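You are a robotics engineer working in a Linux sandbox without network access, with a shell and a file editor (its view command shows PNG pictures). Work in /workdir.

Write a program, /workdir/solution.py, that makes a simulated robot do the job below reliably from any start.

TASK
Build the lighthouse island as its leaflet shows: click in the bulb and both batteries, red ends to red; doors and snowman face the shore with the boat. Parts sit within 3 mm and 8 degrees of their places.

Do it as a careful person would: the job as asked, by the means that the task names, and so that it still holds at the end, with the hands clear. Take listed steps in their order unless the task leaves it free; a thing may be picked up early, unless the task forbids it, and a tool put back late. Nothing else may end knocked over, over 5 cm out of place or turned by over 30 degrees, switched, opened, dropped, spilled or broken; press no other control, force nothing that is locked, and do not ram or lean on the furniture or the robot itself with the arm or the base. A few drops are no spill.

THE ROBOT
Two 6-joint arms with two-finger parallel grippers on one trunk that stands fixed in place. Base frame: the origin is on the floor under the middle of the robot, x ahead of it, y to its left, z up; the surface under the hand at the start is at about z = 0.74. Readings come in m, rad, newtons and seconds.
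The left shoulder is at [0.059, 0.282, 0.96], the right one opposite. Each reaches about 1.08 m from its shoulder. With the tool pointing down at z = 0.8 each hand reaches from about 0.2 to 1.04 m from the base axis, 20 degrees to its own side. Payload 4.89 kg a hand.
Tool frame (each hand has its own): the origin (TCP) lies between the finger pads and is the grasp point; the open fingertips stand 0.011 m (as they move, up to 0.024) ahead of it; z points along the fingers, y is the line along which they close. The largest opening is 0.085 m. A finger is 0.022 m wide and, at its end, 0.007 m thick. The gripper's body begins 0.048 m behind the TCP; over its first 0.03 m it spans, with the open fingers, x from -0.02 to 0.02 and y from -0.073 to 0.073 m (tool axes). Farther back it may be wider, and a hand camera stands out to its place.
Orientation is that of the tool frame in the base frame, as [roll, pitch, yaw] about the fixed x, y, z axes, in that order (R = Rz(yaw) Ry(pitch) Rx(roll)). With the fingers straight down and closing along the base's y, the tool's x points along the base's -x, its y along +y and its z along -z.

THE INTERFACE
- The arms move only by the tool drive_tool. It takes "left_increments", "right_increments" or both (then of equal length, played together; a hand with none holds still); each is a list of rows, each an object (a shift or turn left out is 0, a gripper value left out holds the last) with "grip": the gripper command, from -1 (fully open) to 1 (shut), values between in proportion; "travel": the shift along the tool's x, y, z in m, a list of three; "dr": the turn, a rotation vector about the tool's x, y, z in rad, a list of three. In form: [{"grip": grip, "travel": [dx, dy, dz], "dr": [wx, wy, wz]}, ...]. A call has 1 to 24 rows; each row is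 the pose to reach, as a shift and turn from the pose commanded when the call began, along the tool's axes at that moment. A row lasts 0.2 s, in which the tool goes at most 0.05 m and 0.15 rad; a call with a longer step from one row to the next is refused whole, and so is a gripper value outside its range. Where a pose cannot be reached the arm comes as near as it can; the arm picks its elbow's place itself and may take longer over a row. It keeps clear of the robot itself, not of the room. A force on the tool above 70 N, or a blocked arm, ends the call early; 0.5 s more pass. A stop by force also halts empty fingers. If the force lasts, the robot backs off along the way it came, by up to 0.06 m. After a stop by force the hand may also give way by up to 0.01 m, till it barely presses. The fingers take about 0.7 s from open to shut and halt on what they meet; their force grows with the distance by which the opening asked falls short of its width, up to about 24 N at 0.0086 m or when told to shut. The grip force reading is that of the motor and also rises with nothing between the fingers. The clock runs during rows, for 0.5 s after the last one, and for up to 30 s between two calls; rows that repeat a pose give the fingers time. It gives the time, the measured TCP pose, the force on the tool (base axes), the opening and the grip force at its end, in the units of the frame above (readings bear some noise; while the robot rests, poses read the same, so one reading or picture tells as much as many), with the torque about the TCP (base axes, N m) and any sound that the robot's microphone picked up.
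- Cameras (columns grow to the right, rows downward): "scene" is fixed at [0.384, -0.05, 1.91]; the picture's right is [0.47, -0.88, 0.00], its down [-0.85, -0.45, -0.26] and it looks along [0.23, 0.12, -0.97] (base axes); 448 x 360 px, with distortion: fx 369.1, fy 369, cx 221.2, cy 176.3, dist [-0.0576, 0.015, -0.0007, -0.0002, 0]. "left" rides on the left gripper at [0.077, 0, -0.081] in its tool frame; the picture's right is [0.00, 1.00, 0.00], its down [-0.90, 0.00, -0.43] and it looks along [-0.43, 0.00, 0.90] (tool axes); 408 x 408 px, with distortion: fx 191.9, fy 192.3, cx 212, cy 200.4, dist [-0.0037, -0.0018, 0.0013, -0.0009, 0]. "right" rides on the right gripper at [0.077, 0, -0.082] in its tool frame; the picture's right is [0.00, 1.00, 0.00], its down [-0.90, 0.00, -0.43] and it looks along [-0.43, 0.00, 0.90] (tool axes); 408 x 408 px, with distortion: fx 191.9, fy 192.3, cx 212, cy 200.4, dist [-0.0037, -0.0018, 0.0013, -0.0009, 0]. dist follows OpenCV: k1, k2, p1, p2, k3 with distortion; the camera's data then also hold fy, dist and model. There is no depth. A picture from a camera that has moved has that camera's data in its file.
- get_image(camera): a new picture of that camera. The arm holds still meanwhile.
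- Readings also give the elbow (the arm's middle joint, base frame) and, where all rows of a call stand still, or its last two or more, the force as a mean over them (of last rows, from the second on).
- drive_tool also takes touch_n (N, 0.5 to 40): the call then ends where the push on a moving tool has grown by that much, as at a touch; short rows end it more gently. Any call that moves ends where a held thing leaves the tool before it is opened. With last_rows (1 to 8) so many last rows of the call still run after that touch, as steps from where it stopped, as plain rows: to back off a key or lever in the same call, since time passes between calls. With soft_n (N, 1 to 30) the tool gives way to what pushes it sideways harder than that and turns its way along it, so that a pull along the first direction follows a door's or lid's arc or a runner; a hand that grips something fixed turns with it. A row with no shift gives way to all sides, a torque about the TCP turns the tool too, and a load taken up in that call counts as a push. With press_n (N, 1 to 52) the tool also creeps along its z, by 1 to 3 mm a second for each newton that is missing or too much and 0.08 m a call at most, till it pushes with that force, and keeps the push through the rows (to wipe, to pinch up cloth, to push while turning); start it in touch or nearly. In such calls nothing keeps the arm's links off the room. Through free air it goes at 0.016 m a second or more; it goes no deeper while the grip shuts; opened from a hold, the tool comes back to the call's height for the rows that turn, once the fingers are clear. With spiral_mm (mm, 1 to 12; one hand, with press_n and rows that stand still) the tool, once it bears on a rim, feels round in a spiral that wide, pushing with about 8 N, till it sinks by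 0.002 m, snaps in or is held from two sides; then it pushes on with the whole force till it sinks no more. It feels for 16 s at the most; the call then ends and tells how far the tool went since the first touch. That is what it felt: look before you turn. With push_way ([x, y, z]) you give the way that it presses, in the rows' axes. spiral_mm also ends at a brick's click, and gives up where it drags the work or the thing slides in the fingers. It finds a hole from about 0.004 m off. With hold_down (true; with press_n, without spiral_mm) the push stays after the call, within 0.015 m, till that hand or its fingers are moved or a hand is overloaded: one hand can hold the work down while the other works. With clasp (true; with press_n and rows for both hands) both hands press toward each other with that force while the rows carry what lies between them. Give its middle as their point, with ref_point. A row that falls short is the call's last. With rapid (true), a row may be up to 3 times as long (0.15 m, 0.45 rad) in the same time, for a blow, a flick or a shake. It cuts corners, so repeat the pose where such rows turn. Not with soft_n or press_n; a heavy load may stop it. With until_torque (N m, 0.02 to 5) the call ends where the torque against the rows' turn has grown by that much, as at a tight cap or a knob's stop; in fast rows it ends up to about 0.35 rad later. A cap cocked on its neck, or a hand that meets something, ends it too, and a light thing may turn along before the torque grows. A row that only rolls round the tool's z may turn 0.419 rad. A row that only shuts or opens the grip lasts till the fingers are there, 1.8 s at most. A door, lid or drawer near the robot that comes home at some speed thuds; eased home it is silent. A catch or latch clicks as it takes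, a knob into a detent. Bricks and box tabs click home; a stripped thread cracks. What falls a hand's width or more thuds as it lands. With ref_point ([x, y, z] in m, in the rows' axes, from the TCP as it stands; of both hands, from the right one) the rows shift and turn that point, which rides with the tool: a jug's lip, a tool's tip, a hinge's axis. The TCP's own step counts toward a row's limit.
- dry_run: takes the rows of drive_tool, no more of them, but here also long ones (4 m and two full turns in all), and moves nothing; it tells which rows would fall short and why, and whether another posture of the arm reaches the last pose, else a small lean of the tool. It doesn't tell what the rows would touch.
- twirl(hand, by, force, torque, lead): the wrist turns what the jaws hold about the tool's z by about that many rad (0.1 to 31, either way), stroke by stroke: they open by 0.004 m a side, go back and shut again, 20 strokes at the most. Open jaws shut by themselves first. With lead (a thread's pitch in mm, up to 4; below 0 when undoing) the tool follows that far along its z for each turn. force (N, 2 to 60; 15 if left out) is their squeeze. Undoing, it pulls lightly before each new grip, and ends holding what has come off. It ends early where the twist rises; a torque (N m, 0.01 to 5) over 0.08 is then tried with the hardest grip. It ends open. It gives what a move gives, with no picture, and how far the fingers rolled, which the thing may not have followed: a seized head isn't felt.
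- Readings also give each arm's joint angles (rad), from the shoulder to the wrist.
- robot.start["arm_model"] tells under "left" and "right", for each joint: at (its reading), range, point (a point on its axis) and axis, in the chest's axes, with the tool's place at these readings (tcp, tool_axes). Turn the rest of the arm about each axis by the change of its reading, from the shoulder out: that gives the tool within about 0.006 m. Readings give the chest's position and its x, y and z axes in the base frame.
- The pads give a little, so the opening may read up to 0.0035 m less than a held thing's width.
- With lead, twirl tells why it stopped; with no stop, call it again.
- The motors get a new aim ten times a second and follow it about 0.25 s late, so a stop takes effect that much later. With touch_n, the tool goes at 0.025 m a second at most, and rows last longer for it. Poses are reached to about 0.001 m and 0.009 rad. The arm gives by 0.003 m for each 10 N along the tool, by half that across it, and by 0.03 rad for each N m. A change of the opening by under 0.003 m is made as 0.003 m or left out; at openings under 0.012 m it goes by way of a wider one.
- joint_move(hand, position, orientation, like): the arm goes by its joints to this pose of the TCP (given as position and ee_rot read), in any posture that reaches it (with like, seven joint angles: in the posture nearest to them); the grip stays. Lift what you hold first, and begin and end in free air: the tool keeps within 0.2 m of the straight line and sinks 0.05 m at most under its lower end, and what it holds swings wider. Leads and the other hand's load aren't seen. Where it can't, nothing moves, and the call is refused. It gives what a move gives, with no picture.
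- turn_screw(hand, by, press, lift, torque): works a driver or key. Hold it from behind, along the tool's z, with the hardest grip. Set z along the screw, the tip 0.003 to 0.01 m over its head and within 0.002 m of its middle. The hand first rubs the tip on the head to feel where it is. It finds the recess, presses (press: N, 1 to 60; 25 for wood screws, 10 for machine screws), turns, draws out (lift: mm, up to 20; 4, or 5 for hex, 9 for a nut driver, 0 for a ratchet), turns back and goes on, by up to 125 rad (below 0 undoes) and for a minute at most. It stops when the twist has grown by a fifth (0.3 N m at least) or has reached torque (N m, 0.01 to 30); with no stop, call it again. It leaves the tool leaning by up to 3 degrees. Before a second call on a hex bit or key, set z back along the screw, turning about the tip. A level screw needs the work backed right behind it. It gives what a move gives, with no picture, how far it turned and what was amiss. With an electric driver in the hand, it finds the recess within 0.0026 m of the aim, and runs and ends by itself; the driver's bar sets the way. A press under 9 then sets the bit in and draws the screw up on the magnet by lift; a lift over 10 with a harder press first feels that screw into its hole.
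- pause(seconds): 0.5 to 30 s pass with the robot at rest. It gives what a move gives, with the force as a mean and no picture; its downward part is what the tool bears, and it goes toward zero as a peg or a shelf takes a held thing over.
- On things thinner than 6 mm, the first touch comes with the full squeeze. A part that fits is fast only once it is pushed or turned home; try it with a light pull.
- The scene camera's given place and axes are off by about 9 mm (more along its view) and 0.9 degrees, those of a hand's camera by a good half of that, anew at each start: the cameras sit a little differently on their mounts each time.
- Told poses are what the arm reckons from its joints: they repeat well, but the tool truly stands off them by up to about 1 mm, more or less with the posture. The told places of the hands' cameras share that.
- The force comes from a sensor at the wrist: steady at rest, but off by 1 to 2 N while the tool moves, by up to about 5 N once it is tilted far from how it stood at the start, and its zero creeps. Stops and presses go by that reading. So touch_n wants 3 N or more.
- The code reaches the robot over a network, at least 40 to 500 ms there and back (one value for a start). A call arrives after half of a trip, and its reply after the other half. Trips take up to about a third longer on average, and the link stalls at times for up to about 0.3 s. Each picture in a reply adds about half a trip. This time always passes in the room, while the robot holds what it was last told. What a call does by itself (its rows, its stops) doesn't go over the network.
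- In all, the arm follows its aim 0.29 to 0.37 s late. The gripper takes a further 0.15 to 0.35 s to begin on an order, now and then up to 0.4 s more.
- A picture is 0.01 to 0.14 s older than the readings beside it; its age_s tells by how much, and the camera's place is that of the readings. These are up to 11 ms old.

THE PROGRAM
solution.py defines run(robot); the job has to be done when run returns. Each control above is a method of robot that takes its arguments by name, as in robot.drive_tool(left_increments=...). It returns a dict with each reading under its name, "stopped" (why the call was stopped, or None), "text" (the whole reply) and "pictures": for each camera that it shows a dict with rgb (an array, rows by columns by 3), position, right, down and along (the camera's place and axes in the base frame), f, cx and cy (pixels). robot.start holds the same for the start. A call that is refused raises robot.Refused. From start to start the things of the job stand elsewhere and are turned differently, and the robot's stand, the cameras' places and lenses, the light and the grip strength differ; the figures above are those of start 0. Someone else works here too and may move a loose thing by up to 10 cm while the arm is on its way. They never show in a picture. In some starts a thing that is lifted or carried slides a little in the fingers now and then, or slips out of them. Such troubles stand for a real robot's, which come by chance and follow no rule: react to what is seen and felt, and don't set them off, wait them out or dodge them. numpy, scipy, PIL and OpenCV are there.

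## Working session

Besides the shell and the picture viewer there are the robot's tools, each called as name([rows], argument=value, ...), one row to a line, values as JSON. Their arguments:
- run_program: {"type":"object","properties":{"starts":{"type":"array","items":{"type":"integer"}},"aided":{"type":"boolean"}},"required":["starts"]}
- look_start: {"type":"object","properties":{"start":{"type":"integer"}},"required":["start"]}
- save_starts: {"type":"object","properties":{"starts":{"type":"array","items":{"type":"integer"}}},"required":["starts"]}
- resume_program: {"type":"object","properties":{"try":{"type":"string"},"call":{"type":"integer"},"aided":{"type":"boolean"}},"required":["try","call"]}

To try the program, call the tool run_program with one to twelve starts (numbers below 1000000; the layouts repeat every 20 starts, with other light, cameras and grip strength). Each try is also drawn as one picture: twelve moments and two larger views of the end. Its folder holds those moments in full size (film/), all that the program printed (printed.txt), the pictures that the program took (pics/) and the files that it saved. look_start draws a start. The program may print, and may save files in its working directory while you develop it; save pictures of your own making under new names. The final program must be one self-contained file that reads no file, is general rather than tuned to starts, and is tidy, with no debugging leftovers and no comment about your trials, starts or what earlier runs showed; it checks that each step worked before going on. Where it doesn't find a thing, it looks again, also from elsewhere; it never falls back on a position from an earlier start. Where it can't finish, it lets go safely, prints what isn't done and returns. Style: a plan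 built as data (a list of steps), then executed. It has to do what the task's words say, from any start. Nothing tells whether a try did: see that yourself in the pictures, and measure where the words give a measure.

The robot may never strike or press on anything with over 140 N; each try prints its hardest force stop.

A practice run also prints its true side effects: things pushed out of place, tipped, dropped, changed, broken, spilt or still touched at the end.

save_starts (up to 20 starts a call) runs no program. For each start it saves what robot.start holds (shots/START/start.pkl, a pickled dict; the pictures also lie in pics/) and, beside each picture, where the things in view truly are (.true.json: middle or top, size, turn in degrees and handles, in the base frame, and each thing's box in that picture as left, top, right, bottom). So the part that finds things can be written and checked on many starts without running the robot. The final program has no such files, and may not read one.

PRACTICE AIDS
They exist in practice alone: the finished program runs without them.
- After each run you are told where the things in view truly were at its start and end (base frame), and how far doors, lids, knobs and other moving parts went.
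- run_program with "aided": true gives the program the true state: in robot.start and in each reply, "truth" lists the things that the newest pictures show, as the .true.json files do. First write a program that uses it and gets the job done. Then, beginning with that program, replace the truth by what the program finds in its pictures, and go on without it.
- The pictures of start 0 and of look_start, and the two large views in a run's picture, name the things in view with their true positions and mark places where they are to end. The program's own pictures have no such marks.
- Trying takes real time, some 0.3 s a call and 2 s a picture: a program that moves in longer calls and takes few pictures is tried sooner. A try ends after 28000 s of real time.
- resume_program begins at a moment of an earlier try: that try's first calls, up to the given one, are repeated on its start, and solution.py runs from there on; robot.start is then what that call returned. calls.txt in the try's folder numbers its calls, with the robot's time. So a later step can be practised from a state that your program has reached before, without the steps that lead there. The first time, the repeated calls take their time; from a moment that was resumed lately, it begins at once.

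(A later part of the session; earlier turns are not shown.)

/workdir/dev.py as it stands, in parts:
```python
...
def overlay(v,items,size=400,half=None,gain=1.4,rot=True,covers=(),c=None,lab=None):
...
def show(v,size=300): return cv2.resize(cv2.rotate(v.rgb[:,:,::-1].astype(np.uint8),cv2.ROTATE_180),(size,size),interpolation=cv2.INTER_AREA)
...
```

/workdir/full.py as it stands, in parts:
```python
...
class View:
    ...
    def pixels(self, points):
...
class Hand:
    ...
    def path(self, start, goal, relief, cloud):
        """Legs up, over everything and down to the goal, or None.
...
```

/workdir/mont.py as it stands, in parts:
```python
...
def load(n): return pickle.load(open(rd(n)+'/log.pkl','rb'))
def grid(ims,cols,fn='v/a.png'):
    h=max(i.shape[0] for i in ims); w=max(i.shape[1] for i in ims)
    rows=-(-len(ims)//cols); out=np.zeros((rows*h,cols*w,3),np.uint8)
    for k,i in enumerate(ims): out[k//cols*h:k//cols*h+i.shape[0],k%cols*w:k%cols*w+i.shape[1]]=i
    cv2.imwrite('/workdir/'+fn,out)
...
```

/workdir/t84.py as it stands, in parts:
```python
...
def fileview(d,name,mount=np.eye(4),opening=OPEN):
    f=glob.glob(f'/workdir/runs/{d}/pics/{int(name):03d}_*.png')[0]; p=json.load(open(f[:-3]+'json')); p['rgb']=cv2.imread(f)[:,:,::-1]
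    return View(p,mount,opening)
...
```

run_program(starts=[200,201,202,203,204,205,206,207,208,209,210,211])

```text
start 200: the program ran to its end; ended at 816 s after 397 calls; force stops 0; side effects: none; picture: runs/034_start200/film.png
truly, at the start (base frame, m): island base middle [0.647, 0.071, 0.761], turned 45.0 degrees; widest tower ring middle [0.582, 0.404, 0.756], turned 0.0 degrees; wide tower ring middle [0.955, 0.421, 0.756], turned -16.0 degrees; medium tower ring middle [0.667, 0.463, 0.756], turned -157.0 degrees; narrow tower ring middle [0.507, 0.321, 0.756], turned -52.0 degrees; narrowest tower ring middle [0.85, 0.214, 0.756], turned 121.0 degrees; lighthouse gallery middle [0.763, 0.364, 0.75], turned 132.0 degrees; lantern pane middle [0.928, 0.318, 0.758], turned -45.0 degrees; lantern dome middle [0.843, 0.402, 0.757], turned 102.0 degrees; keeper cottage middle [0.64, -0.185, 0.759], turned 161.0 degrees; cottage roof middle [0.745, -0.168, 0.762], turned -97.0 degrees; palm trunk middle [0.919, -0.242, 0.776], turned 135.0 degrees; palm crown middle [0.659, -0.3, 0.754], turned -154.0 degrees; palm trunk middle [0.784, -0.371, 0.776], turned 171.0 degrees; palm crown middle [0.717, -0.404, 0.754], turned 94.0 degrees; little rowboat middle [0.867, -0.117, 0.753], turned 84.0 degrees
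truly, at the end (base frame, m): island base middle [0.647, 0.071, 0.761], turned 45.0 degrees; widest tower ring middle [0.574, 0.024, 0.78], turned 44.0 degrees; wide tower ring middle [0.574, 0.024, 0.806], turned -47.0 degrees; medium tower ring middle [0.574, 0.024, 0.832], turned 157.0 degrees; narrow tower ring middle [0.574, 0.024, 0.858], turned -83.0 degrees; narrowest tower ring middle [0.575, 0.024, 0.884], turned 90.0 degrees; lighthouse gallery middle [0.574, 0.024, 0.904], turned 102.0 degrees; lantern pane middle [0.574, 0.025, 0.924], turned -76.0 degrees; lantern dome middle [0.574, 0.024, 0.952], turned 71.0 degrees; keeper cottage middle [0.644, 0.107, 0.783], turned 44.0 degrees; cottage roof middle [0.644, 0.107, 0.817], turned -135.0 degrees; palm trunk middle [0.698, 0.171, 0.8], turned 165.0 degrees; palm crown middle [0.698, 0.17, 0.842], turned -110.0 degrees; palm trunk middle [0.745, 0.114, 0.801], turned -160.0 degrees; palm crown middle [0.744, 0.115, 0.842], turned 147.0 degrees; little rowboat middle [0.681, 0.04, 0.777], turned 45.0 degrees
The lighthouse island is built.

start 201: the program ran to its end; ended at 845 s after 386 calls; force stops 0; side effects: none; picture: runs/034_start201/film.png
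truly, at the start (base frame, m): island base middle [0.522, 0.067, 0.761], turned 0.0 degrees; widest tower ring middle [0.558, 0.236, 0.756], turned 66.0 degrees; wide tower ring middle [0.738, 0.128, 0.756], turned -121.0 degrees; medium tower ring middle [0.876, 0.251, 0.756], turned 36.0 degrees; narrow tower ring middle [0.698, 0.235, 0.756], turned 157.0 degrees; narrowest tower ring middle [0.788, 0.337, 0.756], turned -3.0 degrees; lighthouse gallery middle [0.532, 0.325, 0.75], turned 7.0 degrees; lantern pane middle [0.614, 0.334, 0.758], turned 180.0 degrees; lantern dome middle [0.777, 0.267, 0.757], turned -85.0 degrees; keeper cottage middle [0.524, -0.387, 0.759], turned 170.0 degrees; cottage roof middle [0.854, -0.376, 0.762], turned 97.0 degrees; palm trunk middle [0.626, -0.165, 0.776], turned 110.0 degrees; palm crown middle [0.457, -0.22, 0.754], turned 125.0 degrees; palm trunk middle [0.492, -0.12, 0.776], turned 96.0 degrees; palm crown middle [0.583, -0.233, 0.754], turned 92.0 degrees; little rowboat middle [0.766, -0.266, 0.753], turned -6.0 degrees
truly, at the end (base frame, m): island base middle [0.522, 0.067, 0.761], turned 0.0 degrees; widest tower ring middle [0.437, 0.085, 0.78], turned -2.0 degrees; wide tower ring middle [0.437, 0.085, 0.806], turned -135.0 degrees; medium tower ring middle [0.437, 0.084, 0.832], turned 6.0 degrees; narrow tower ring middle [0.437, 0.085, 0.858], turned 143.0 degrees; narrowest tower ring middle [0.437, 0.085, 0.884], turned -32.0 degrees; lighthouse gallery middle [0.437, 0.084, 0.904], turned -23.0 degrees; lantern pane middle [0.437, 0.085, 0.924], turned 150.0 degrees; lantern dome middle [0.437, 0.084, 0.952], turned -114.0 degrees; keeper cottage middle [0.544, 0.095, 0.783], turned 0.0 degrees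; cottage roof middle [0.544, 0.094, 0.817], turned -180.0 degrees; palm trunk middle [0.622, 0.029, 0.8], turned 126.0 degrees; palm crown middle [0.627, 0.103, 0.842], turned 154.0 degrees; palm trunk middle [0.628, 0.103, 0.8], turned 111.0 degrees; palm crown middle [0.622, 0.029, 0.842], turned 103.0 degrees; little rowboat middle [0.523, 0.021, 0.777], turned 0.0 degrees
The lighthouse island is built.

start 202: the program ran to its end; ended at 766 s after 353 calls; force stops 0; side effects: none; picture: runs/034_start202/film.png
truly, at the start (base frame, m): island base middle [0.617, -0.066, 0.761], turned -86.0 degrees; widest tower ring middle [0.426, -0.063, 0.756], turned -133.0 degrees; wide tower ring middle [0.674, 0.137, 0.756], turned -65.0 degrees; medium tower ring middle [0.467, 0.05, 0.756], turned 132.0 degrees; narrow tower ring middle [0.532, 0.131, 0.756], turned -48.0 degrees; narrowest tower ring middle [0.754, 0.345, 0.756], turned 21.0 degrees; lighthouse gallery middle [0.555, 0.239, 0.75], turned -15.0 degrees; lantern pane middle [0.432, 0.34, 0.758], turned 137.0 degrees; lantern dome middle [0.832, 0.245, 0.757], turned -131.0 degrees; keeper cottage middle [0.641, -0.275, 0.759], turned -26.0 degrees; cottage roof middle [0.634, -0.471, 0.762], turned 164.0 degrees; palm trunk middle [0.659, -0.374, 0.776], turned -156.0 degrees; palm crown middle [0.782, -0.48, 0.754], turned 139.0 degrees; palm trunk middle [0.84, -0.331, 0.776], turned 163.0 degrees; palm crown middle [0.378, -0.318, 0.754], turned 57.0 degrees; little rowboat middle [0.784, 0.137, 0.753], turned 23.0 degrees
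truly, at the end (base frame, m): island base middle [0.617, -0.066, 0.761], turned -86.0 degrees; widest tower ring middle [0.63, 0.019, 0.78], turned -87.0 degrees; wide tower ring middle [0.63, 0.019, 0.806], turned -61.0 degrees; medium tower ring middle [0.629, 0.019, 0.832], turned 122.0 degrees; narrow tower ring middle [0.629, 0.018, 0.858], turned -58.0 degrees; narrowest tower ring middle [0.629, 0.018, 0.884], turned -5.0 degrees; keeper cottage middle [0.647, -0.087, 0.783], turned -86.0 degrees; cottage roof middle [0.647, -0.087, 0.817], turned -86.0 degrees; palm trunk middle [0.661, -0.17, 0.8], turned -138.0 degrees; palm crown middle [0.585, -0.169, 0.843], turned 171.0 degrees; palm trunk middle [0.586, -0.169, 0.801], turned -177.0 degrees; palm crown middle [0.661, -0.169, 0.842], turned 68.0 degrees; little rowboat middle [0.571, -0.071, 0.777], turned -86.0 degrees; sand snowman middle [0.566, 0.011, 0.79], turned -86.0 degrees; longish driftwood stick middle [0.56, -0.686, 0.748], turned -86.0 degrees; shortest driftwood stick middle [0.64, -0.591, 0.748], turned -86.0 degrees
The lighthouse island is built.

start 203: the program ran to its end; ended at 983 s after 493 calls; force stops 0; side effects: none; picture: runs/034_start203/film.png
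truly, at the start (base frame, m): island base middle [0.675, 0.01, 0.761], turned -90.0 degrees; widest tower ring middle [0.781, 0.391, 0.756], turned 85.0 degrees; wide tower ring middle [0.678, 0.319, 0.756], turned 15.0 degrees; medium tower ring middle [0.392, 0.296, 0.756], turned -147.0 degrees; narrow tower ring middle [0.409, 0.114, 0.756], turned -148.0 degrees; narrowest tower ring middle [0.924, 0.321, 0.756], turned -163.0 degrees; lighthouse gallery middle [0.811, 0.256, 0.75], turned 153.0 degrees; lantern pane middle [0.538, 0.101, 0.758], turned -170.0 degrees; lantern dome middle [0.67, 0.236, 0.757], turned 166.0 degrees; keeper cottage middle [0.853, -0.387, 0.759], turned 53.0 degrees; cottage roof middle [0.715, -0.393, 0.762], turned -113.0 degrees; palm trunk middle [0.538, -0.129, 0.776], turned -103.0 degrees; palm crown middle [0.905, -0.272, 0.754], turned -115.0 degrees; palm trunk middle [0.496, -0.035, 0.776], turned 133.0 degrees; palm crown middle [0.736, -0.28, 0.754], turned -57.0 degrees; little rowboat middle [0.812, -0.116, 0.753], turned 89.0 degrees
truly, at the end (base frame, m): island base middle [0.675, 0.01, 0.761], turned -90.0 degrees; widest tower ring middle [0.693, 0.095, 0.78], turned -89.0 degrees; wide tower ring middle [0.693, 0.095, 0.806], turned -17.0 degrees; medium tower ring middle [0.693, 0.095, 0.832], turned -161.0 degrees; narrow tower ring middle [0.693, 0.095, 0.858], turned -148.0 degrees; narrowest tower ring middle [0.693, 0.095, 0.884], turned -178.0 degrees; lighthouse gallery middle [0.693, 0.095, 0.904], turned 167.0 degrees; lantern pane middle [0.692, 0.095, 0.924], turned -170.0 degrees; lantern dome middle [0.692, 0.095, 0.952], turned 150.0 degrees; keeper cottage middle [0.703, -0.012, 0.783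], turned -90.0 degrees; cottage roof middle [0.702, -0.012, 0.817], turned -90.0 degrees; palm trunk middle [0.637, -0.09, 0.8], turned -107.0 degrees; palm crown middle [0.637, -0.091, 0.842], turned -90.0 degrees; palm trunk middle [0.711, -0.096, 0.8], turned 120.0 degrees; palm crown middle [0.712, -0.097, 0.842], turned -39.0 degrees; little rowboat middle [0.629, 0.008, 0.777], turned -89.0 degrees
front battery: the battery is not as it was seen
front battery: the battery cannot be got at
gallery: the gallery slipped out of the fingers
front palm trunk: the palm trunk slipped out of the fingers
front palm trunk: the palm trunk slipped out of the fingers
The lighthouse island is built.

start 204: the program ran to its end; ended at 716 s after 382 calls; force stops 0; side effects: none; picture: runs/034_start204/film.png
truly, at the start (base frame, m): island base middle [0.624, -0.064, 0.761], turned 16.0 degrees; widest tower ring middle [0.849, 0.262, 0.756], turned 71.0 degrees; wide tower ring middle [0.846, 0.158, 0.756], turned -57.0 degrees; medium tower ring middle [0.967, 0.282, 0.756], turned -15.0 degrees; narrow tower ring middle [0.591, 0.085, 0.756], turned -3.0 degrees; narrowest tower ring middle [0.691, 0.134, 0.756], turned 0.0 degrees; lighthouse gallery middle [0.636, 0.225, 0.75], turned 85.0 degrees; lantern pane middle [0.751, 0.246, 0.758], turned 31.0 degrees; lantern dome middle [0.833, 0.353, 0.757], turned -63.0 degrees; keeper cottage middle [0.534, -0.423, 0.759], turned 53.0 degrees; cottage roof middle [0.873, -0.191, 0.762], turned -105.0 degrees; palm trunk middle [0.664, -0.224, 0.776], turned 25.0 degrees; palm crown middle [0.679, -0.462, 0.754], turned -162.0 degrees; palm trunk middle [0.793, -0.423, 0.776], turned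 -180.0 degrees; palm crown middle [0.951, -0.381, 0.754], turned 95.0 degrees; little rowboat middle [0.734, -0.343, 0.753], turned -58.0 degrees
truly, at the end (base frame, m): island base middle [0.624, -0.064, 0.761], turned 16.0 degrees; widest tower ring middle [0.538, -0.071, 0.78], turned 18.0 degrees; wide tower ring middle [0.538, -0.071, 0.806], turned -86.0 degrees; medium tower ring middle [0.538, -0.07, 0.832], turned -44.0 degrees; narrow tower ring middle [0.538, -0.071, 0.858], turned -16.0 degrees; narrowest tower ring middle [0.538, -0.071, 0.884], turned -29.0 degrees; lighthouse gallery middle [0.538, -0.07, 0.904], turned 56.0 degrees; lantern dome middle [0.537, -0.07, 0.952], turned -107.0 degrees; keeper cottage middle [0.638, -0.032, 0.783], turned 16.0 degrees; cottage roof middle [0.638, -0.032, 0.817], turned -164.0 degrees; palm trunk middle [0.716, 0.0, 0.8], turned 41.0 degrees; palm crown middle [0.715, -0.002, 0.842], turned -138.0 degrees; palm trunk middle [0.731, -0.073, 0.801], turned -149.0 degrees; palm crown middle [0.731, -0.072, 0.843], turned 119.0 degrees; little rowboat middle [0.638, -0.108, 0.777], turned 16.0 degrees; sand snowman middle [0.56, -0.131, 0.79], turned 17.0 degrees
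The lighthouse island is built.

start 205: the program ran to its end; ended at 828 s after 389 calls; force stops 0; side effects: none; picture: runs/034_start205/film.png
truly, at the start (base frame, m): island base middle [0.574, -0.126, 0.761], turned -19.0 degrees; widest tower ring middle [0.694, 0.193, 0.756], turned -62.0 degrees; wide tower ring middle [0.796, 0.163, 0.756], turned 126.0 degrees; medium tower ring middle [0.715, 0.285, 0.756], turned 151.0 degrees; narrow tower ring middle [0.533, 0.07, 0.756], turned -122.0 degrees; narrowest tower ring middle [0.572, 0.245, 0.756], turned 16.0 degrees; lighthouse gallery middle [0.655, 0.087, 0.75], turned 56.0 degrees; lantern pane middle [0.986, 0.269, 0.758], turned -66.0 degrees; lantern dome middle [0.802, 0.001, 0.757], turned -5.0 degrees; keeper cottage middle [0.632, -0.302, 0.759], turned -177.0 degrees; cottage roof middle [0.65, -0.547, 0.762], turned -178.0 degrees; palm trunk middle [0.712, -0.321, 0.776], turned -164.0 degrees; palm crown middle [0.552, -0.413, 0.754], turned -76.0 degrees; palm trunk middle [0.868, -0.472, 0.776], turned 80.0 degrees; palm crown middle [0.794, -0.471, 0.754], turned 60.0 degrees; little rowboat middle [0.761, -0.378, 0.753], turned -145.0 degrees
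truly, at the end (base frame, m): island base middle [0.574, -0.126, 0.761], turned -19.0 degrees; widest tower ring middle [0.5, -0.082, 0.78], turned -19.0 degrees; wide tower ring middle [0.5, -0.082, 0.806], turned 93.0 degrees; medium tower ring middle [0.5, -0.082, 0.832], turned 102.0 degrees; narrow tower ring middle [0.5, -0.082, 0.858], turned -141.0 degrees; narrowest tower ring middle [0.499, -0.082, 0.884], turned -18.0 degrees; lighthouse gallery middle [0.499, -0.082, 0.904], turned 37.0 degrees; lantern pane middle [0.499, -0.081, 0.924], turned -100.0 degrees; lantern dome middle [0.5, -0.081, 0.952], turned -8.0 degrees; keeper cottage middle [0.604, -0.107, 0.783], turned -19.0 degrees; cottage roof middle [0.604, -0.107, 0.817], turned 161.0 degrees; palm trunk middle [0.687, -0.126, 0.8], turned -153.0 degrees; palm crown middle [0.687, -0.127, 0.842], turned -70.0 degrees; palm trunk middle [0.657, -0.194, 0.801], turned 106.0 degrees; palm crown middle [0.658, -0.193, 0.843], turned 84.0 degrees; little rowboat middle [0.561, -0.17, 0.777], turned -19.0 degrees
front palm crown: the palm crown is not as it was seen
The lighthouse island is built.

start 206: the program ran to its end; ended at 753 s after 383 calls; force stops 0; side effects: none; picture: runs/034_start206/film.png
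truly, at the start (base frame, m): island base middle [0.67, -0.112, 0.761], turned -5.0 degrees; widest tower ring middle [0.659, 0.045, 0.756], turned -24.0 degrees; wide tower ring middle [0.823, 0.085, 0.756], turned -75.0 degrees; medium tower ring middle [1.004, 0.212, 0.756], turned 91.0 degrees; narrow tower ring middle [0.55, 0.071, 0.756], turned -113.0 degrees; narrowest tower ring middle [0.69, 0.209, 0.756], turned -149.0 degrees; lighthouse gallery middle [0.892, 0.272, 0.75], turned -121.0 degrees; lantern pane middle [0.492, 0.146, 0.758], turned 65.0 degrees; lantern dome middle [0.791, 0.236, 0.757], turned -70.0 degrees; keeper cottage middle [0.584, -0.29, 0.759], turned -103.0 degrees; cottage roof middle [0.809, -0.369, 0.762], turned 169.0 degrees; palm trunk middle [0.725, -0.36, 0.776], turned -87.0 degrees; palm crown middle [0.861, -0.509, 0.754], turned -151.0 degrees; palm trunk middle [0.826, -0.236, 0.776], turned -123.0 degrees; palm crown middle [0.997, -0.431, 0.754], turned -134.0 degrees; little rowboat middle [0.947, -0.34, 0.753], turned 147.0 degrees
truly, at the end (base frame, m): island base middle [0.67, -0.112, 0.761], turned -5.0 degrees; widest tower ring middle [0.587, -0.087, 0.78], turned -6.0 degrees; wide tower ring middle [0.587, -0.087, 0.806], turned -111.0 degrees; medium tower ring middle [0.588, -0.087, 0.832], turned 40.0 degrees; narrow tower ring middle [0.588, -0.087, 0.858], turned -134.0 degrees; narrowest tower ring middle [0.589, -0.087, 0.884], turned -170.0 degrees; lighthouse gallery middle [0.589, -0.087, 0.904], turned -157.0 degrees; lantern pane middle [0.589, -0.087, 0.924], turned 37.0 degrees; lantern dome middle [0.589, -0.087, 0.952], turned -106.0 degrees; keeper cottage middle [0.695, -0.087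, 0.783], turned -5.0 degrees; cottage roof middle [0.695, -0.087, 0.817], turned 175.0 degrees; palm trunk middle [0.767, -0.16, 0.8], turned -64.0 degrees; palm crown middle [0.78, -0.087, 0.842], turned -108.0 degrees; palm trunk middle [0.78, -0.086, 0.8], turned -114.0 degrees; palm crown middle [0.767, -0.161, 0.842], turned -108.0 degrees; little rowboat middle [0.668, -0.158, 0.777], turned -6.0 degrees
The lighthouse island is built.

start 207: the program ran to its end; ended at 1387 s after 650 calls; force stops 0; side effects: none; picture: runs/034_start207/film.png
truly, at the start (base frame, m): island base middle [0.47, 0.004, 0.761], turned 16.0 degrees; widest tower ring middle [0.572, 0.173, 0.756], turned 68.0 degrees; wide tower ring middle [0.398, 0.188, 0.756], turned -155.0 degrees; medium tower ring middle [0.834, 0.239, 0.756], turned -120.0 degrees; narrow tower ring middle [0.425, 0.318, 0.756], turned 140.0 degrees; narrowest tower ring middle [0.715, 0.201, 0.756], turned 25.0 degrees; lighthouse gallery middle [0.74, 0.336, 0.75], turned -121.0 degrees; lantern pane middle [0.606, 0.343, 0.758], turned -27.0 degrees; lantern dome middle [0.667, 0.036, 0.757], turned -20.0 degrees; keeper cottage middle [0.829, -0.42, 0.759], turned -177.0 degrees; cottage roof middle [0.626, -0.278, 0.762], turned -156.0 degrees; palm trunk middle [0.443, -0.298, 0.776], turned -154.0 degrees; palm crown middle [0.718, -0.403, 0.754], turned 157.0 degrees; palm trunk middle [0.617, -0.395, 0.776], turned -125.0 degrees; palm crown middle [0.449, -0.456, 0.754], turned 22.0 degrees; little rowboat middle [0.699, 0.121, 0.753], turned 88.0 degrees
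truly, at the end (base frame, m): island base middle [0.47, 0.004, 0.761], turned 16.0 degrees; lighthouse gallery middle [0.384, -0.002, 0.904], turned -165.0 degrees; lantern dome middle [0.384, -0.003, 0.952], turned -34.0 degrees; keeper cottage middle [0.483, 0.036, 0.783], turned 16.0 degrees; cottage roof middle [0.483, 0.036, 0.817], turned -163.0 degrees; palm trunk middle [0.562, 0.067, 0.8], turned -98.0 degrees; palm crown middle [0.575, -0.005, 0.842], turned 171.0 degrees; palm trunk middle [0.577, -0.006, 0.801], turned -94.0 degrees; palm crown middle [0.562, 0.066, 0.842], turned -87.0 degrees; little rowboat middle [0.484, -0.04, 0.777], turned 16.0 degrees; sand snowman middle [0.405, -0.063, 0.79], turned 16.0 degrees; longish driftwood stick middle [0.56, -0.686, 0.748], turned -86.0 degrees; shortest driftwood stick middle [0.64, -0.591, 0.748], turned -86.0 degrees; short driftwood stick middle [0.64, -0.716, 0.748], turned -88.0 degrees
back palm crown: the palm crown slipped out of the fingers
back palm crown: the back palm trunk is not where it was
back palm trunk: the back palm trunk has not stayed in its place
The lighthouse island is built.

start 208: the program ran to its end; ended at 664 s after 362 calls; force stops 0; side effects: none; picture: runs/034_start208/film.png
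truly, at the start (base frame, m): island base middle [0.575, -0.04, 0.761], turned -90.0 degrees; widest tower ring middle [0.461, 0.192, 0.756], turned -83.0 degrees; wide tower ring middle [0.69, 0.152, 0.756], turned -116.0 degrees; medium tower ring middle [0.887, 0.252, 0.756], turned 6.0 degrees; narrow tower ring middle [0.537, 0.172, 0.756], turned -179.0 degrees; narrowest tower ring middle [0.812, 0.266, 0.756], turned 69.0 degrees; lighthouse gallery middle [0.631, 0.319, 0.75], turned -23.0 degrees; lantern pane middle [0.381, 0.233, 0.758], turned 43.0 degrees; lantern dome middle [0.331, -0.032, 0.757], turned -97.0 degrees; keeper cottage middle [0.377, -0.308, 0.759], turned -97.0 degrees; cottage roof middle [0.39, -0.516, 0.762], turned -19.0 degrees; palm trunk middle [0.451, -0.321, 0.776], turned -85.0 degrees; palm crown middle [0.822, -0.373, 0.754], turned 153.0 degrees; palm trunk middle [0.389, -0.189, 0.776], turned -126.0 degrees; palm crown middle [0.703, -0.364, 0.754], turned -151.0 degrees; little rowboat middle [0.43, -0.042, 0.753], turned 11.0 degrees
truly, at the end (base frame, m): island base middle [0.575, -0.04, 0.761], turned -90.0 degrees; widest tower ring middle [0.593, 0.045, 0.78], turned -89.0 degrees; wide tower ring middle [0.594, 0.045, 0.806], turned -131.0 degrees; medium tower ring middle [0.593, 0.045, 0.832], turned 6.0 degrees; narrow tower ring middle [0.593, 0.044, 0.858], turned 166.0 degrees; narrowest tower ring middle [0.593, 0.045, 0.884], turned 53.0 degrees; lighthouse gallery middle [0.593, 0.044, 0.904], turned -38.0 degrees; lantern pane middle [0.593, 0.045, 0.924], turned 28.0 degrees; lantern dome middle [0.593, 0.044, 0.952], turned -82.0 degrees; keeper cottage middle [0.603, -0.062, 0.783], turned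 -90.0 degrees; cottage roof middle [0.602, -0.062, 0.817], turned 90.0 degrees; palm trunk middle [0.537, -0.14, 0.801], turned -69.0 degrees; palm crown middle [0.536, -0.139, 0.843], turned 167.0 degrees; palm trunk middle [0.611, -0.146, 0.8], turned -110.0 degrees; palm crown middle [0.61, -0.147, 0.842], turned -141.0 degrees; little rowboat middle [0.529, -0.041, 0.777], turned -90.0 degrees
The lighthouse island is built.

start 209: the program ran to its end; ended at 753 s after 366 calls; force stops 0; side effects: none; picture: runs/034_start209/film.png
truly, at the start (base frame, m): island base middle [0.733, 0.021, 0.761], turned -88.0 degrees; widest tower ring middle [0.545, 0.327, 0.756], turned -123.0 degrees; wide tower ring middle [0.779, 0.325, 0.756], turned 166.0 degrees; medium tower ring middle [0.758, 0.423, 0.756], turned 10.0 degrees; narrow tower ring middle [0.572, 0.124, 0.756], turned -178.0 degrees; narrowest tower ring middle [0.438, 0.35, 0.756], turned -121.0 degrees; lighthouse gallery middle [0.843, 0.428, 0.75], turned 136.0 degrees; lantern pane middle [0.666, 0.369, 0.758], turned -44.0 degrees; lantern dome middle [0.555, 0.413, 0.757], turned -136.0 degrees; keeper cottage middle [0.479, -0.262, 0.759], turned 143.0 degrees; cottage roof middle [0.645, -0.402, 0.762], turned 126.0 degrees; palm trunk middle [0.888, -0.289, 0.776], turned -31.0 degrees; palm crown middle [0.846, -0.176, 0.754], turned 38.0 degrees; palm trunk middle [0.594, 0.021, 0.776], turned 81.0 degrees; palm crown middle [0.597, -0.127, 0.754], turned 135.0 degrees; little rowboat middle [0.937, -0.201, 0.753], turned 114.0 degrees
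truly, at the end (base frame, m): island base middle [0.733, 0.021, 0.761], turned -88.0 degrees; widest tower ring middle [0.748, 0.107, 0.78], turned -89.0 degrees; wide tower ring middle [0.749, 0.107, 0.806], turned 153.0 degrees; medium tower ring middle [0.748, 0.106, 0.832], turned -18.0 degrees; narrow tower ring middle [0.748, 0.107, 0.858], turned -176.0 degrees; narrowest tower ring middle [0.748, 0.106, 0.884], turned -149.0 degrees; lighthouse gallery middle [0.747, 0.106, 0.904], turned 108.0 degrees; lantern pane middle [0.747, 0.106, 0.924], turned -57.0 degrees; lantern dome middle [0.747, 0.106, 0.952], turned -164.0 degrees; keeper cottage middle [0.762, 0.0, 0.783], turned -88.0 degrees; cottage roof middle [0.761, 0.0, 0.817], turned 92.0 degrees; palm trunk middle [0.699, -0.081, 0.801], turned -14.0 degrees; palm crown middle [0.7, -0.079, 0.842], turned 66.0 degrees; palm trunk middle [0.773, -0.083, 0.8], turned 83.0 degrees; palm crown middle [0.772, -0.083, 0.842], turned 118.0 degrees; little rowboat middle [0.688, 0.018, 0.777], turned -89.0 degrees
back battery: the battery is not as it was seen
The lighthouse island is built.

start 210: the program ran to its end; ended at 769 s after 360 calls; force stops 0; side effects: none; picture: runs/034_start210/film.png
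truly, at the start (base frame, m): island base middle [0.685, 0.053, 0.761], turned -94.0 degrees; widest tower ring middle [0.483, 0.066, 0.756], turned -45.0 degrees; wide tower ring middle [0.536, 0.281, 0.756], turned -53.0 degrees; medium tower ring middle [0.776, 0.355, 0.756], turned 110.0 degrees; narrow tower ring middle [0.54, 0.162, 0.756], turned 12.0 degrees; narrowest tower ring middle [0.952, 0.368, 0.756], turned -94.0 degrees; lighthouse gallery middle [0.801, 0.251, 0.75], turned 141.0 degrees; lantern pane middle [0.714, 0.253, 0.758], turned -121.0 degrees; lantern dome middle [0.891, 0.22, 0.757], turned 18.0 degrees; keeper cottage middle [0.527, -0.173, 0.759], turned 155.0 degrees; cottage roof middle [0.711, -0.191, 0.762], turned -58.0 degrees; palm trunk middle [0.812, -0.267, 0.776], turned 117.0 degrees; palm crown middle [0.598, -0.395, 0.754], turned 131.0 degrees; palm trunk middle [0.683, -0.319, 0.776], turned 1.0 degrees; palm crown middle [0.825, -0.327, 0.754], turned -82.0 degrees; little rowboat middle [0.565, 0.009, 0.753], turned 89.0 degrees
truly, at the end (base frame, m): island base middle [0.685, 0.053, 0.761], turned -94.0 degrees; widest tower ring middle [0.709, 0.136, 0.78], turned -93.0 degrees; wide tower ring middle [0.709, 0.136, 0.806], turned -57.0 degrees; medium tower ring middle [0.71, 0.136, 0.832], turned 91.0 degrees; narrow tower ring middle [0.71, 0.136, 0.858], turned 8.0 degrees; narrowest tower ring middle [0.709, 0.136, 0.884], turned -113.0 degrees; lighthouse gallery middle [0.709, 0.136, 0.904], turned 137.0 degrees; lantern pane middle [0.709, 0.136, 0.924], turned -125.0 degrees; lantern dome middle [0.709, 0.136, 0.952], turned 14.0 degrees; keeper cottage middle [0.711, 0.029, 0.783], turned -94.0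 degrees; cottage roof middle [0.711, 0.028, 0.817], turned -94.0 degrees; palm trunk middle [0.714, -0.055, 0.8], turned 128.0 degrees; palm crown middle [0.639, -0.044, 0.843], turned 163.0 degrees; palm trunk middle [0.641, -0.045, 0.801], turned 27.0 degrees; palm crown middle [0.715, -0.056, 0.842], turned -42.0 degrees; little rowboat middle [0.639, 0.055, 0.777], turned -94.0 degrees
The lighthouse island is built.

start 211: the program ran to its end; ended at 653 s after 360 calls; force stops 0; side effects: none; picture: runs/034_start211/film.png
truly, at the start (base frame, m): island base middle [0.601, -0.045, 0.761], turned 9.0 degrees; widest tower ring middle [0.74, 0.191, 0.756], turned 3.0 degrees; wide tower ring middle [0.505, 0.229, 0.756], turned 163.0 degrees; medium tower ring middle [0.783, 0.301, 0.756], turned -88.0 degrees; narrow tower ring middle [0.652, 0.195, 0.756], turned -40.0 degrees; narrowest tower ring middle [0.959, 0.246, 0.756], turned 125.0 degrees; lighthouse gallery middle [0.61, 0.343, 0.75], turned -128.0 degrees; lantern pane middle [0.939, 0.386, 0.758], turned -160.0 degrees; lantern dome middle [0.858, 0.119, 0.757], turned 2.0 degrees; keeper cottage middle [0.702, -0.437, 0.759], turned -77.0 degrees; cottage roof middle [0.756, -0.32, 0.762], turned -6.0 degrees; palm trunk middle [0.679, -0.23, 0.776], turned -95.0 degrees; palm crown middle [0.554, -0.276, 0.754], turned -62.0 degrees; palm trunk middle [0.825, -0.48, 0.776], turned -4.0 degrees; palm crown middle [0.93, -0.345, 0.754], turned -3.0 degrees; little rowboat middle [0.828, -0.168, 0.753], turned 135.0 degrees
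truly, at the end (base frame, m): island base middle [0.601, -0.045, 0.761], turned 9.0 degrees; widest tower ring middle [0.514, -0.041, 0.78], turned 9.0 degrees; wide tower ring middle [0.514, -0.041, 0.806], turned 143.0 degrees; medium tower ring middle [0.515, -0.041, 0.832], turned -123.0 degrees; narrow tower ring middle [0.515, -0.041, 0.858], turned -61.0 degrees; narrowest tower ring middle [0.515, -0.041, 0.884], turned 44.0 degrees; lighthouse gallery middle [0.515, -0.04, 0.904], turned -164.0 degrees; lantern pane middle [0.515, -0.04, 0.924], turned 148.0 degrees; lantern dome middle [0.515, -0.041, 0.952], turned -18.0 degrees; keeper cottage middle [0.618, -0.015, 0.783], turned 9.0 degrees; cottage roof middle [0.619, -0.015, 0.817], turned 9.0 degrees; palm trunk middle [0.7, 0.007, 0.8], turned -70.0 degrees; palm crown middle [0.701, 0.006, 0.842], turned -42.0 degrees; palm trunk middle [0.706, -0.067, 0.801], turned 35.0 degrees; palm crown middle [0.707, -0.067, 0.843], turned 9.0 degrees; little rowboat middle [0.609, -0.091, 0.777], turned 9.0 degrees
The lighthouse island is built.
```

View /workdir/runs/034_start207/film.png

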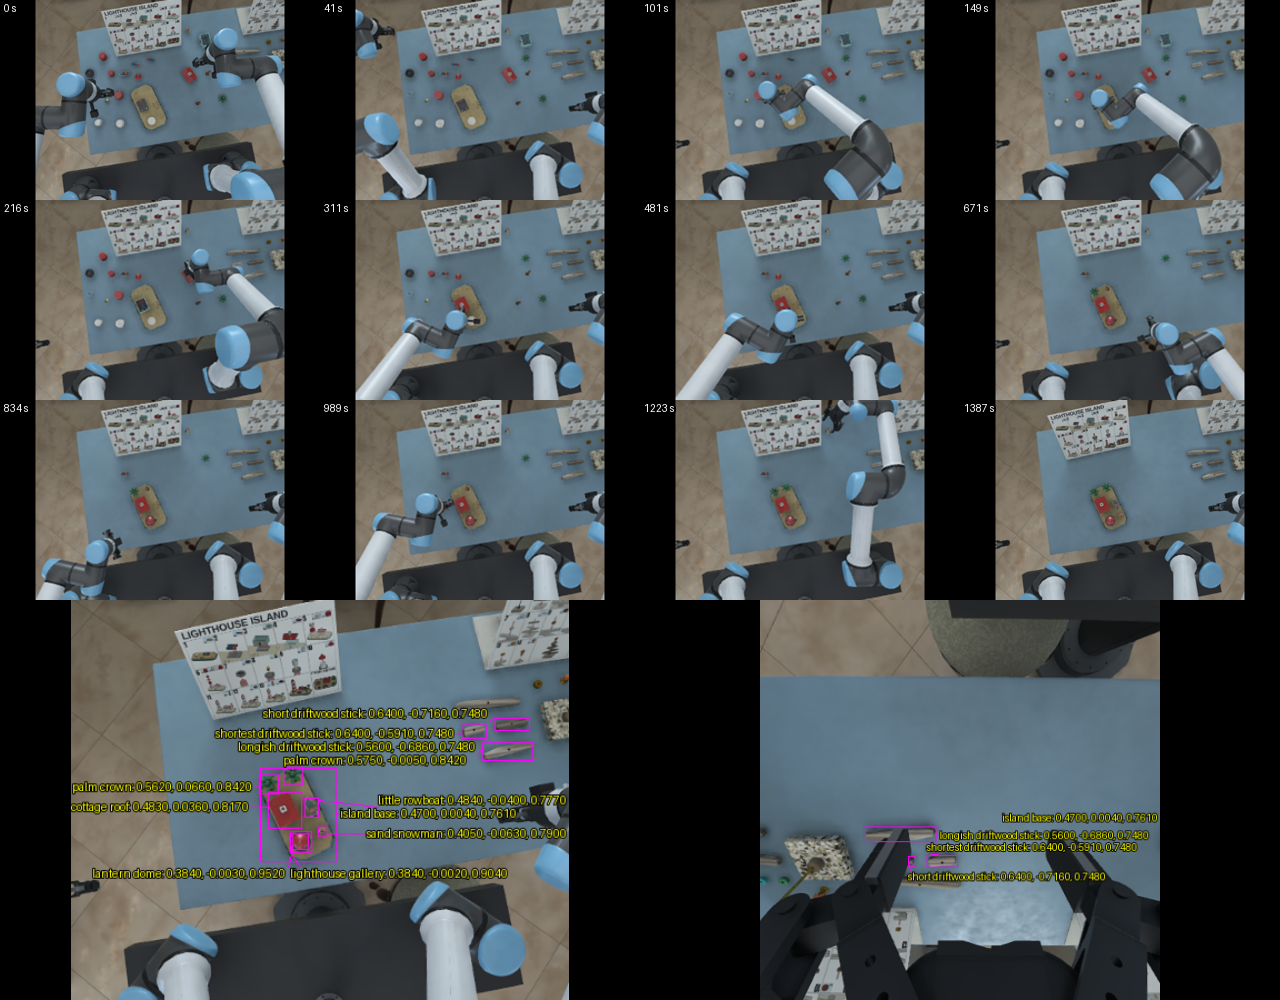

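```bash
cd /workdir && ls runs/034_start207 runs/034_start207/film; ls runs/034_start207/pics | wc -l; sed -n 1,5p runs/034_start207/calls.txt; cat t84.py
```

```text
runs/034_start207:
calls.txt
film
film.png
pics
printed.txt
solution.py

runs/034_start207/film:
00_0s.png
01_41s.png
02_101s.png
03_149s.png
04_216s.png
05_311s.png
06_481s.png
07_671s.png
08_834s.png
09_989s.png
10_1223s.png
11_1387s.png
510
1 2.9 s drive_tool
2 4.9 s drive_tool
3 5.1 s get_image
4 7.6 s drive_tool
5 7.9 s get_image
# crops from a run without log: t84.py dir x,y,z half names...
import sys,json
from dev import *
def fileview(d,name,mount=np.eye(4),opening=OPEN):
    f=glob.glob(f'/workdir/runs/{d}/pics/{int(name):03d}_*.png')[0]; p=json.load(open(f[:-3]+'json')); p['rgb']=cv2.imread(f)[:,:,::-1]
    return View(p,mount,opening)
if __name__=='__main__':
    p=np.array([*map(float,sys.argv[2].split(','))]); out=[]
    for n in sys.argv[4:]:
        v=fileview(sys.argv[1],n); out.append(overlay(v,[],330,half=int(sys.argv[3]),c=np.clip(np.round(v.pixels(p)),30,378).astype(int),lab=n))
    grid(out,min(4,len(out)))
```

```bash
cd /workdir && awk '$2>600 && $2<1250 && /get_image/{printf "%s@%d ",$1,$2}' runs/034_start207/calls.txt; echo; ls runs/034_start207/pics | sed -n '1,8p;250,256p'; python - <<'EOF'
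import glob,json,numpy as np
fs=sorted(glob.glob('/workdir/runs/034_start207/pics/*.json'))
for f in fs[125:215]:
    p=json.load(open(f)); 
    e=np.array(p['position']); a=np.array(p['along']); 
    print(f.split('/')[-1][:5],np.round(e,2).tolist(),end=' | ')
EOF
```

```text
299@601 301@603 303@606 305@609 307@613 309@616 311@621 314@629 316@633 318@637 320@643 322@646 324@650 326@656 328@660 330@665 332@670 335@678 338@685 340@691 343@699 346@708 348@714 351@722 354@729 356@735 359@741 362@748 364@754 367@762 369@767 371@773 373@776 375@778 377@783 379@792 381@795 383@800 385@802 387@807 390@820 392@823 394@828 396@834 398@839 400@845 402@848 404@853 406@863 408@867 410@871 412@876 415@892 418@897 420@903 426@916 428@919 430@921 432@926 434@931 437@935 439@938 441@943 443@946 445@951 451@965 453@968 455@970 457@973 459@977 461@980 463@982 465@985 467@988 469@992 471@996 473@999 475@1005 477@1011 479@1015 481@1020 483@1026 486@1030 488@1036 495@1058 497@1062 499@1065 501@1070 503@1075 506@1079 508@1085 514@1101 516@1106 518@1108 520@1113 522@1117 525@1123 528@1130 531@1139 534@1144 537@1153 539@1155 541@1160 543@1165 546@1169 548@1172 551@1180 554@1184 557@1192 560@1196 562@1202 565@1209 568@1214 570@1219 572@1222 577@1236 579@1242 581@1246 583@1249 
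000_left.json
000_left.png
000_right.json
000_right.png
000_scene.json
000_scene.png
003_left.json
003_left.png
375_right.png
378_right.json
378_right.png
381_left.json
381_left.png
384_right.json
384_right.png
378_r [0.28, -0.13, 1.01] | 381_l [0.39, 0.15, 1.01] | 384_r [0.44, -0.46, 1.01] | 386_r [0.44, -0.32, 1.01] | 389_l [0.63, 0.15, 1.01] | 393_r [0.81, -0.2, 1.01] | 395_r [0.81, -0.06, 1.01] | 398_l [0.23, 0.22, 1.01] | 401_r [0.68, -0.46, 1.01] | 403_r [0.68, -0.32, 1.01] | 406_l [0.4, 0.41, 1.01] | 410_r [0.92, -0.51, 0.99] | 412_r [0.92, -0.27, 0.99] | 415_l [0.63, 0.41, 1.01] | 417_l [0.44, 0.06, 1.01] | 419_l [0.44, 0.2, 1.01] | 421_l [0.57, 0.1, 0.93] | 423_l [0.54, 0.08, 0.93] | 425_l [0.57, -0.06, 0.93] | 428_l [0.76, 0.11, 1.01] | 430_l [0.68, 0.06, 1.01] | 432_l [0.56, 0.18, 0.9] | 434_l [0.56, 0.13, 0.9] | 436_l [0.7, 0.1, 0.9] | 439_l [0.68, 0.2, 1.01] | 441_l [0.83, 0.42, 0.99] | 443_l [0.28, 0.14, 1.01] | 446_l [0.28, 0.26, 1.01] | 448_l [0.44, 0.32, 1.01] | 450_l [0.52, 0.11, 0.92] | 452_l [0.48, 0.09, 0.92] | 454_l [0.52, -0.05, 0.92] | 456_l [0.44, 0.46, 1.01] | 458_l [0.4, 0.27, 0.9] | 460_l [0.32, 0.17, 0.9] | 462_l [0.46, 0.13, 0.9] | 466_l [0.41, 0.17, 0.93] | 469_l [0.41, 0.17, 0.88] | 471_l [0.49, 0.27, 0.84] | 477_l [0.53, 0.23, 1.01] | 479_l [0.51, 0.23, 0.9] | 481_l [0.51, 0.19, 0.9] | 483_l [0.65, 0.16, 0.9] | 485_l [0.65, 0.17, 0.9] | 488_l [0.66, 0.17, 0.86] | 491_l [0.57, 0.04, 0.96] | 493_l [0.35, -0.05, 1.13] | 495_l [0.35, 0.05, 1.13] | 497_l [0.49, 0.22, 0.88] | 503_l [0.44, 0.21, 1.01] | 505_l [0.44, 0.07, 0.99] | 507_l [0.47, 0.07, 0.93] | 509_l [0.49, 0.01, 0.93] | 511_l [0.47, 0.07, 0.93] | 513_l [0.35, -0.05, 1.13] | 515_l [0.35, 0.05, 1.13] | 517_l [0.42, 0.0, 1.02] | 520_l [0.39, 0.11, 1.01] | 522_l [0.42, 0.0, 1.02] | 524_l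 [0.56, 0.05, 0.92] | 526_l [0.52, -0.04, 0.92] | 528_l [0.66, 0.04, 0.92] | 530_l [0.53, 0.23, 0.9] | 532_l [0.43, 0.22, 0.9] | 534_l [0.47, 0.08, 0.9] | 536_l [0.45, 0.09, 0.89] | 539_l [0.45, 0.09, 0.85] | 541_l [0.54, -0.18, 0.89] | 549_r [0.46, -0.2, 1.01] | 551_r [0.51, -0.11, 0.9] | 553_r [0.47, -0.13, 0.9] | 555_r [0.51, -0.27, 0.9] | 557_r [0.42, -0.25, 0.82] | 560_r [0.42, -0.25, 0.78] | 562_r [0.62, -0.28, 0.9] | 569_r [0.46, -0.34, 1.01] | 571_r [0.51, -0.25, 0.93] | 573_r [0.47, -0.27, 0.93] | 575_r [0.51, -0.41, 0.92] | 577_r [0.51, -0.4, 0.94] | 580_r [0.51, -0.4, 0.89] | 583_r [0.56, 0.07, 0.9] | 586_r [0.58, -0.01, 0.91] | 589_r [0.59, -0.02, 0.93] | 592_l [0.49, 0.31, 0.9] | 594_l [0.45, 0.29, 0.9] | 597_l [0.49, 0.15, 0.9] | 599_l [0.5, 0.16, 0.9] | 602_l [0.5, 0.16, 0.86] | 604_l [0.55, 0.04, 0.96] | 
```

```bash
cd /workdir && ls runs/034_start207/pics | grep png | awk -F_ '$1>=335 && $1<=378{printf "%s ",$0}'; python - <<'EOF'
import sys; sys.path.insert(0,'/workdir')
from t84 import *
p=np.array([0.562,0.066,0.82]); out=[]
for n in (349,352,355,357,360,363,421,423,425,432,491,507):
    fs=glob.glob(f'/workdir/runs/034_start207/pics/{n:03d}_*.png')
    if not fs:
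        for k in (1,-1,2):
            fs=glob.glob(f'/workdir/runs/034_start207/pics/{n+k:03d}_*.png')
            if fs: n+=k; break
    v=fileview('034_start207',n); out.append(overlay(v,[],300,half=90,c=np.clip(np.round(v.pixels(p)),90,318).astype(int),lab=n))
grid(out,4)
EOF
```

```text
337_right.png 343_right.png 345_right.png 347_right.png 349_right.png 351_right.png 353_right.png 355_right.png 358_right.png 361_right.png 363_right.png 365_right.png 367_right.png 369_right.png 371_right.png 373_right.png 375_right.png 378_right.png 
```

View /workdir/v/a.png

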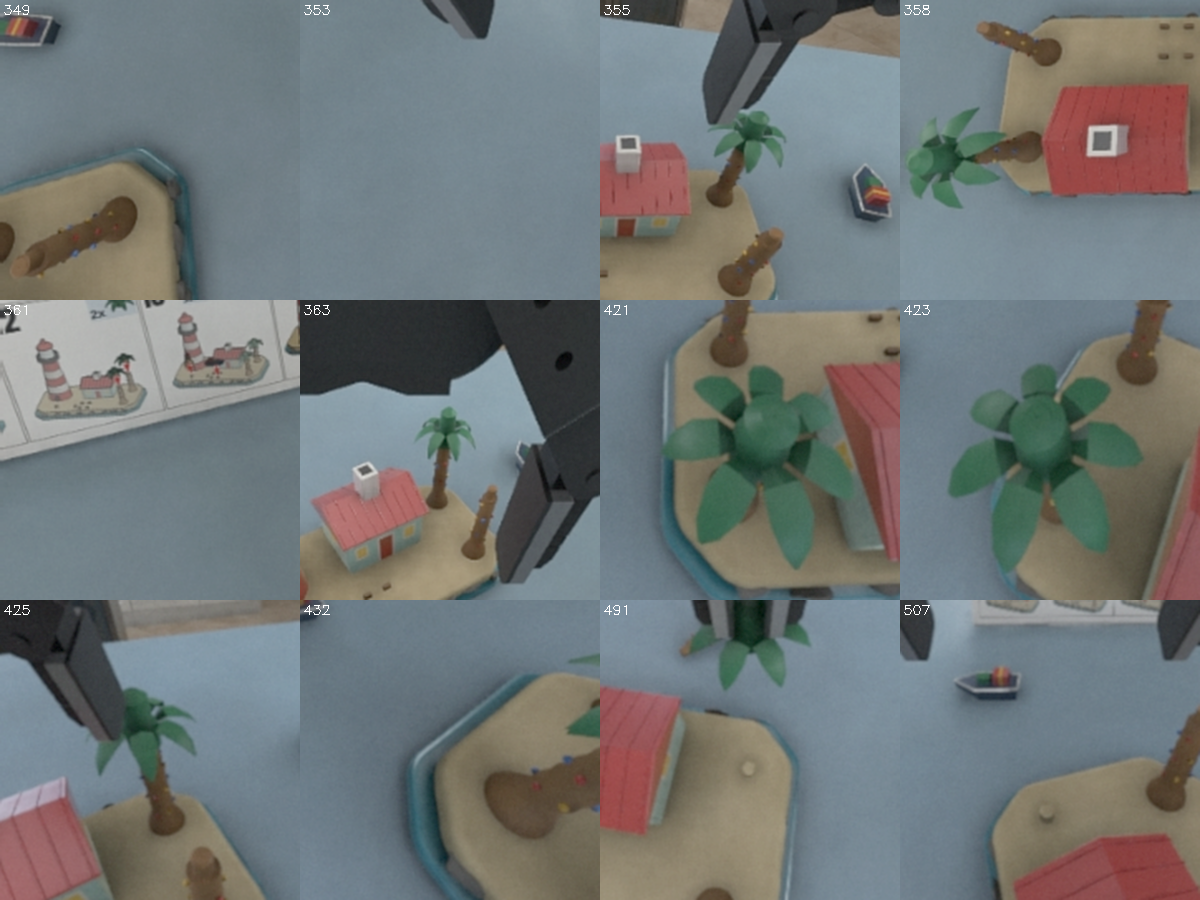

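```bash
cd /workdir && python - <<'EOF'
import sys; sys.path.insert(0,'/workdir')
from t84 import *
out=[]
for n in (452,458,460,462,466,469,471,477,479,485,488,497):
    v=fileview('034_start207',n); im=show(v,300); cv2.putText(im,str(n),(3,14),0,0.45,(0,255,255),1); out.append(im)
grid(out,4)
EOF
sed -n '335,342p;440,452p' runs/034_start207/calls.txt
```

```text
335 678.2 s get_image
336 682.0 s drive_tool
337 685.3 s drive_tool
338 685.5 s get_image
339 691.0 s drive_tool
340 691.2 s get_image
341 695.0 s drive_tool
342 698.7 s drive_tool
440 943.6 s drive_tool
441 943.8 s get_image
442 946.2 s drive_tool
443 946.4 s get_image
444 951.2 s drive_tool
445 951.4 s get_image
446 954.8 s drive_tool
447 960.1 s drive_tool
448 961.5 s drive_tool
449 963.0 s drive_tool
450 965.2 s drive_tool
451 965.5 s get_image
452 968.1 s drive_tool
```

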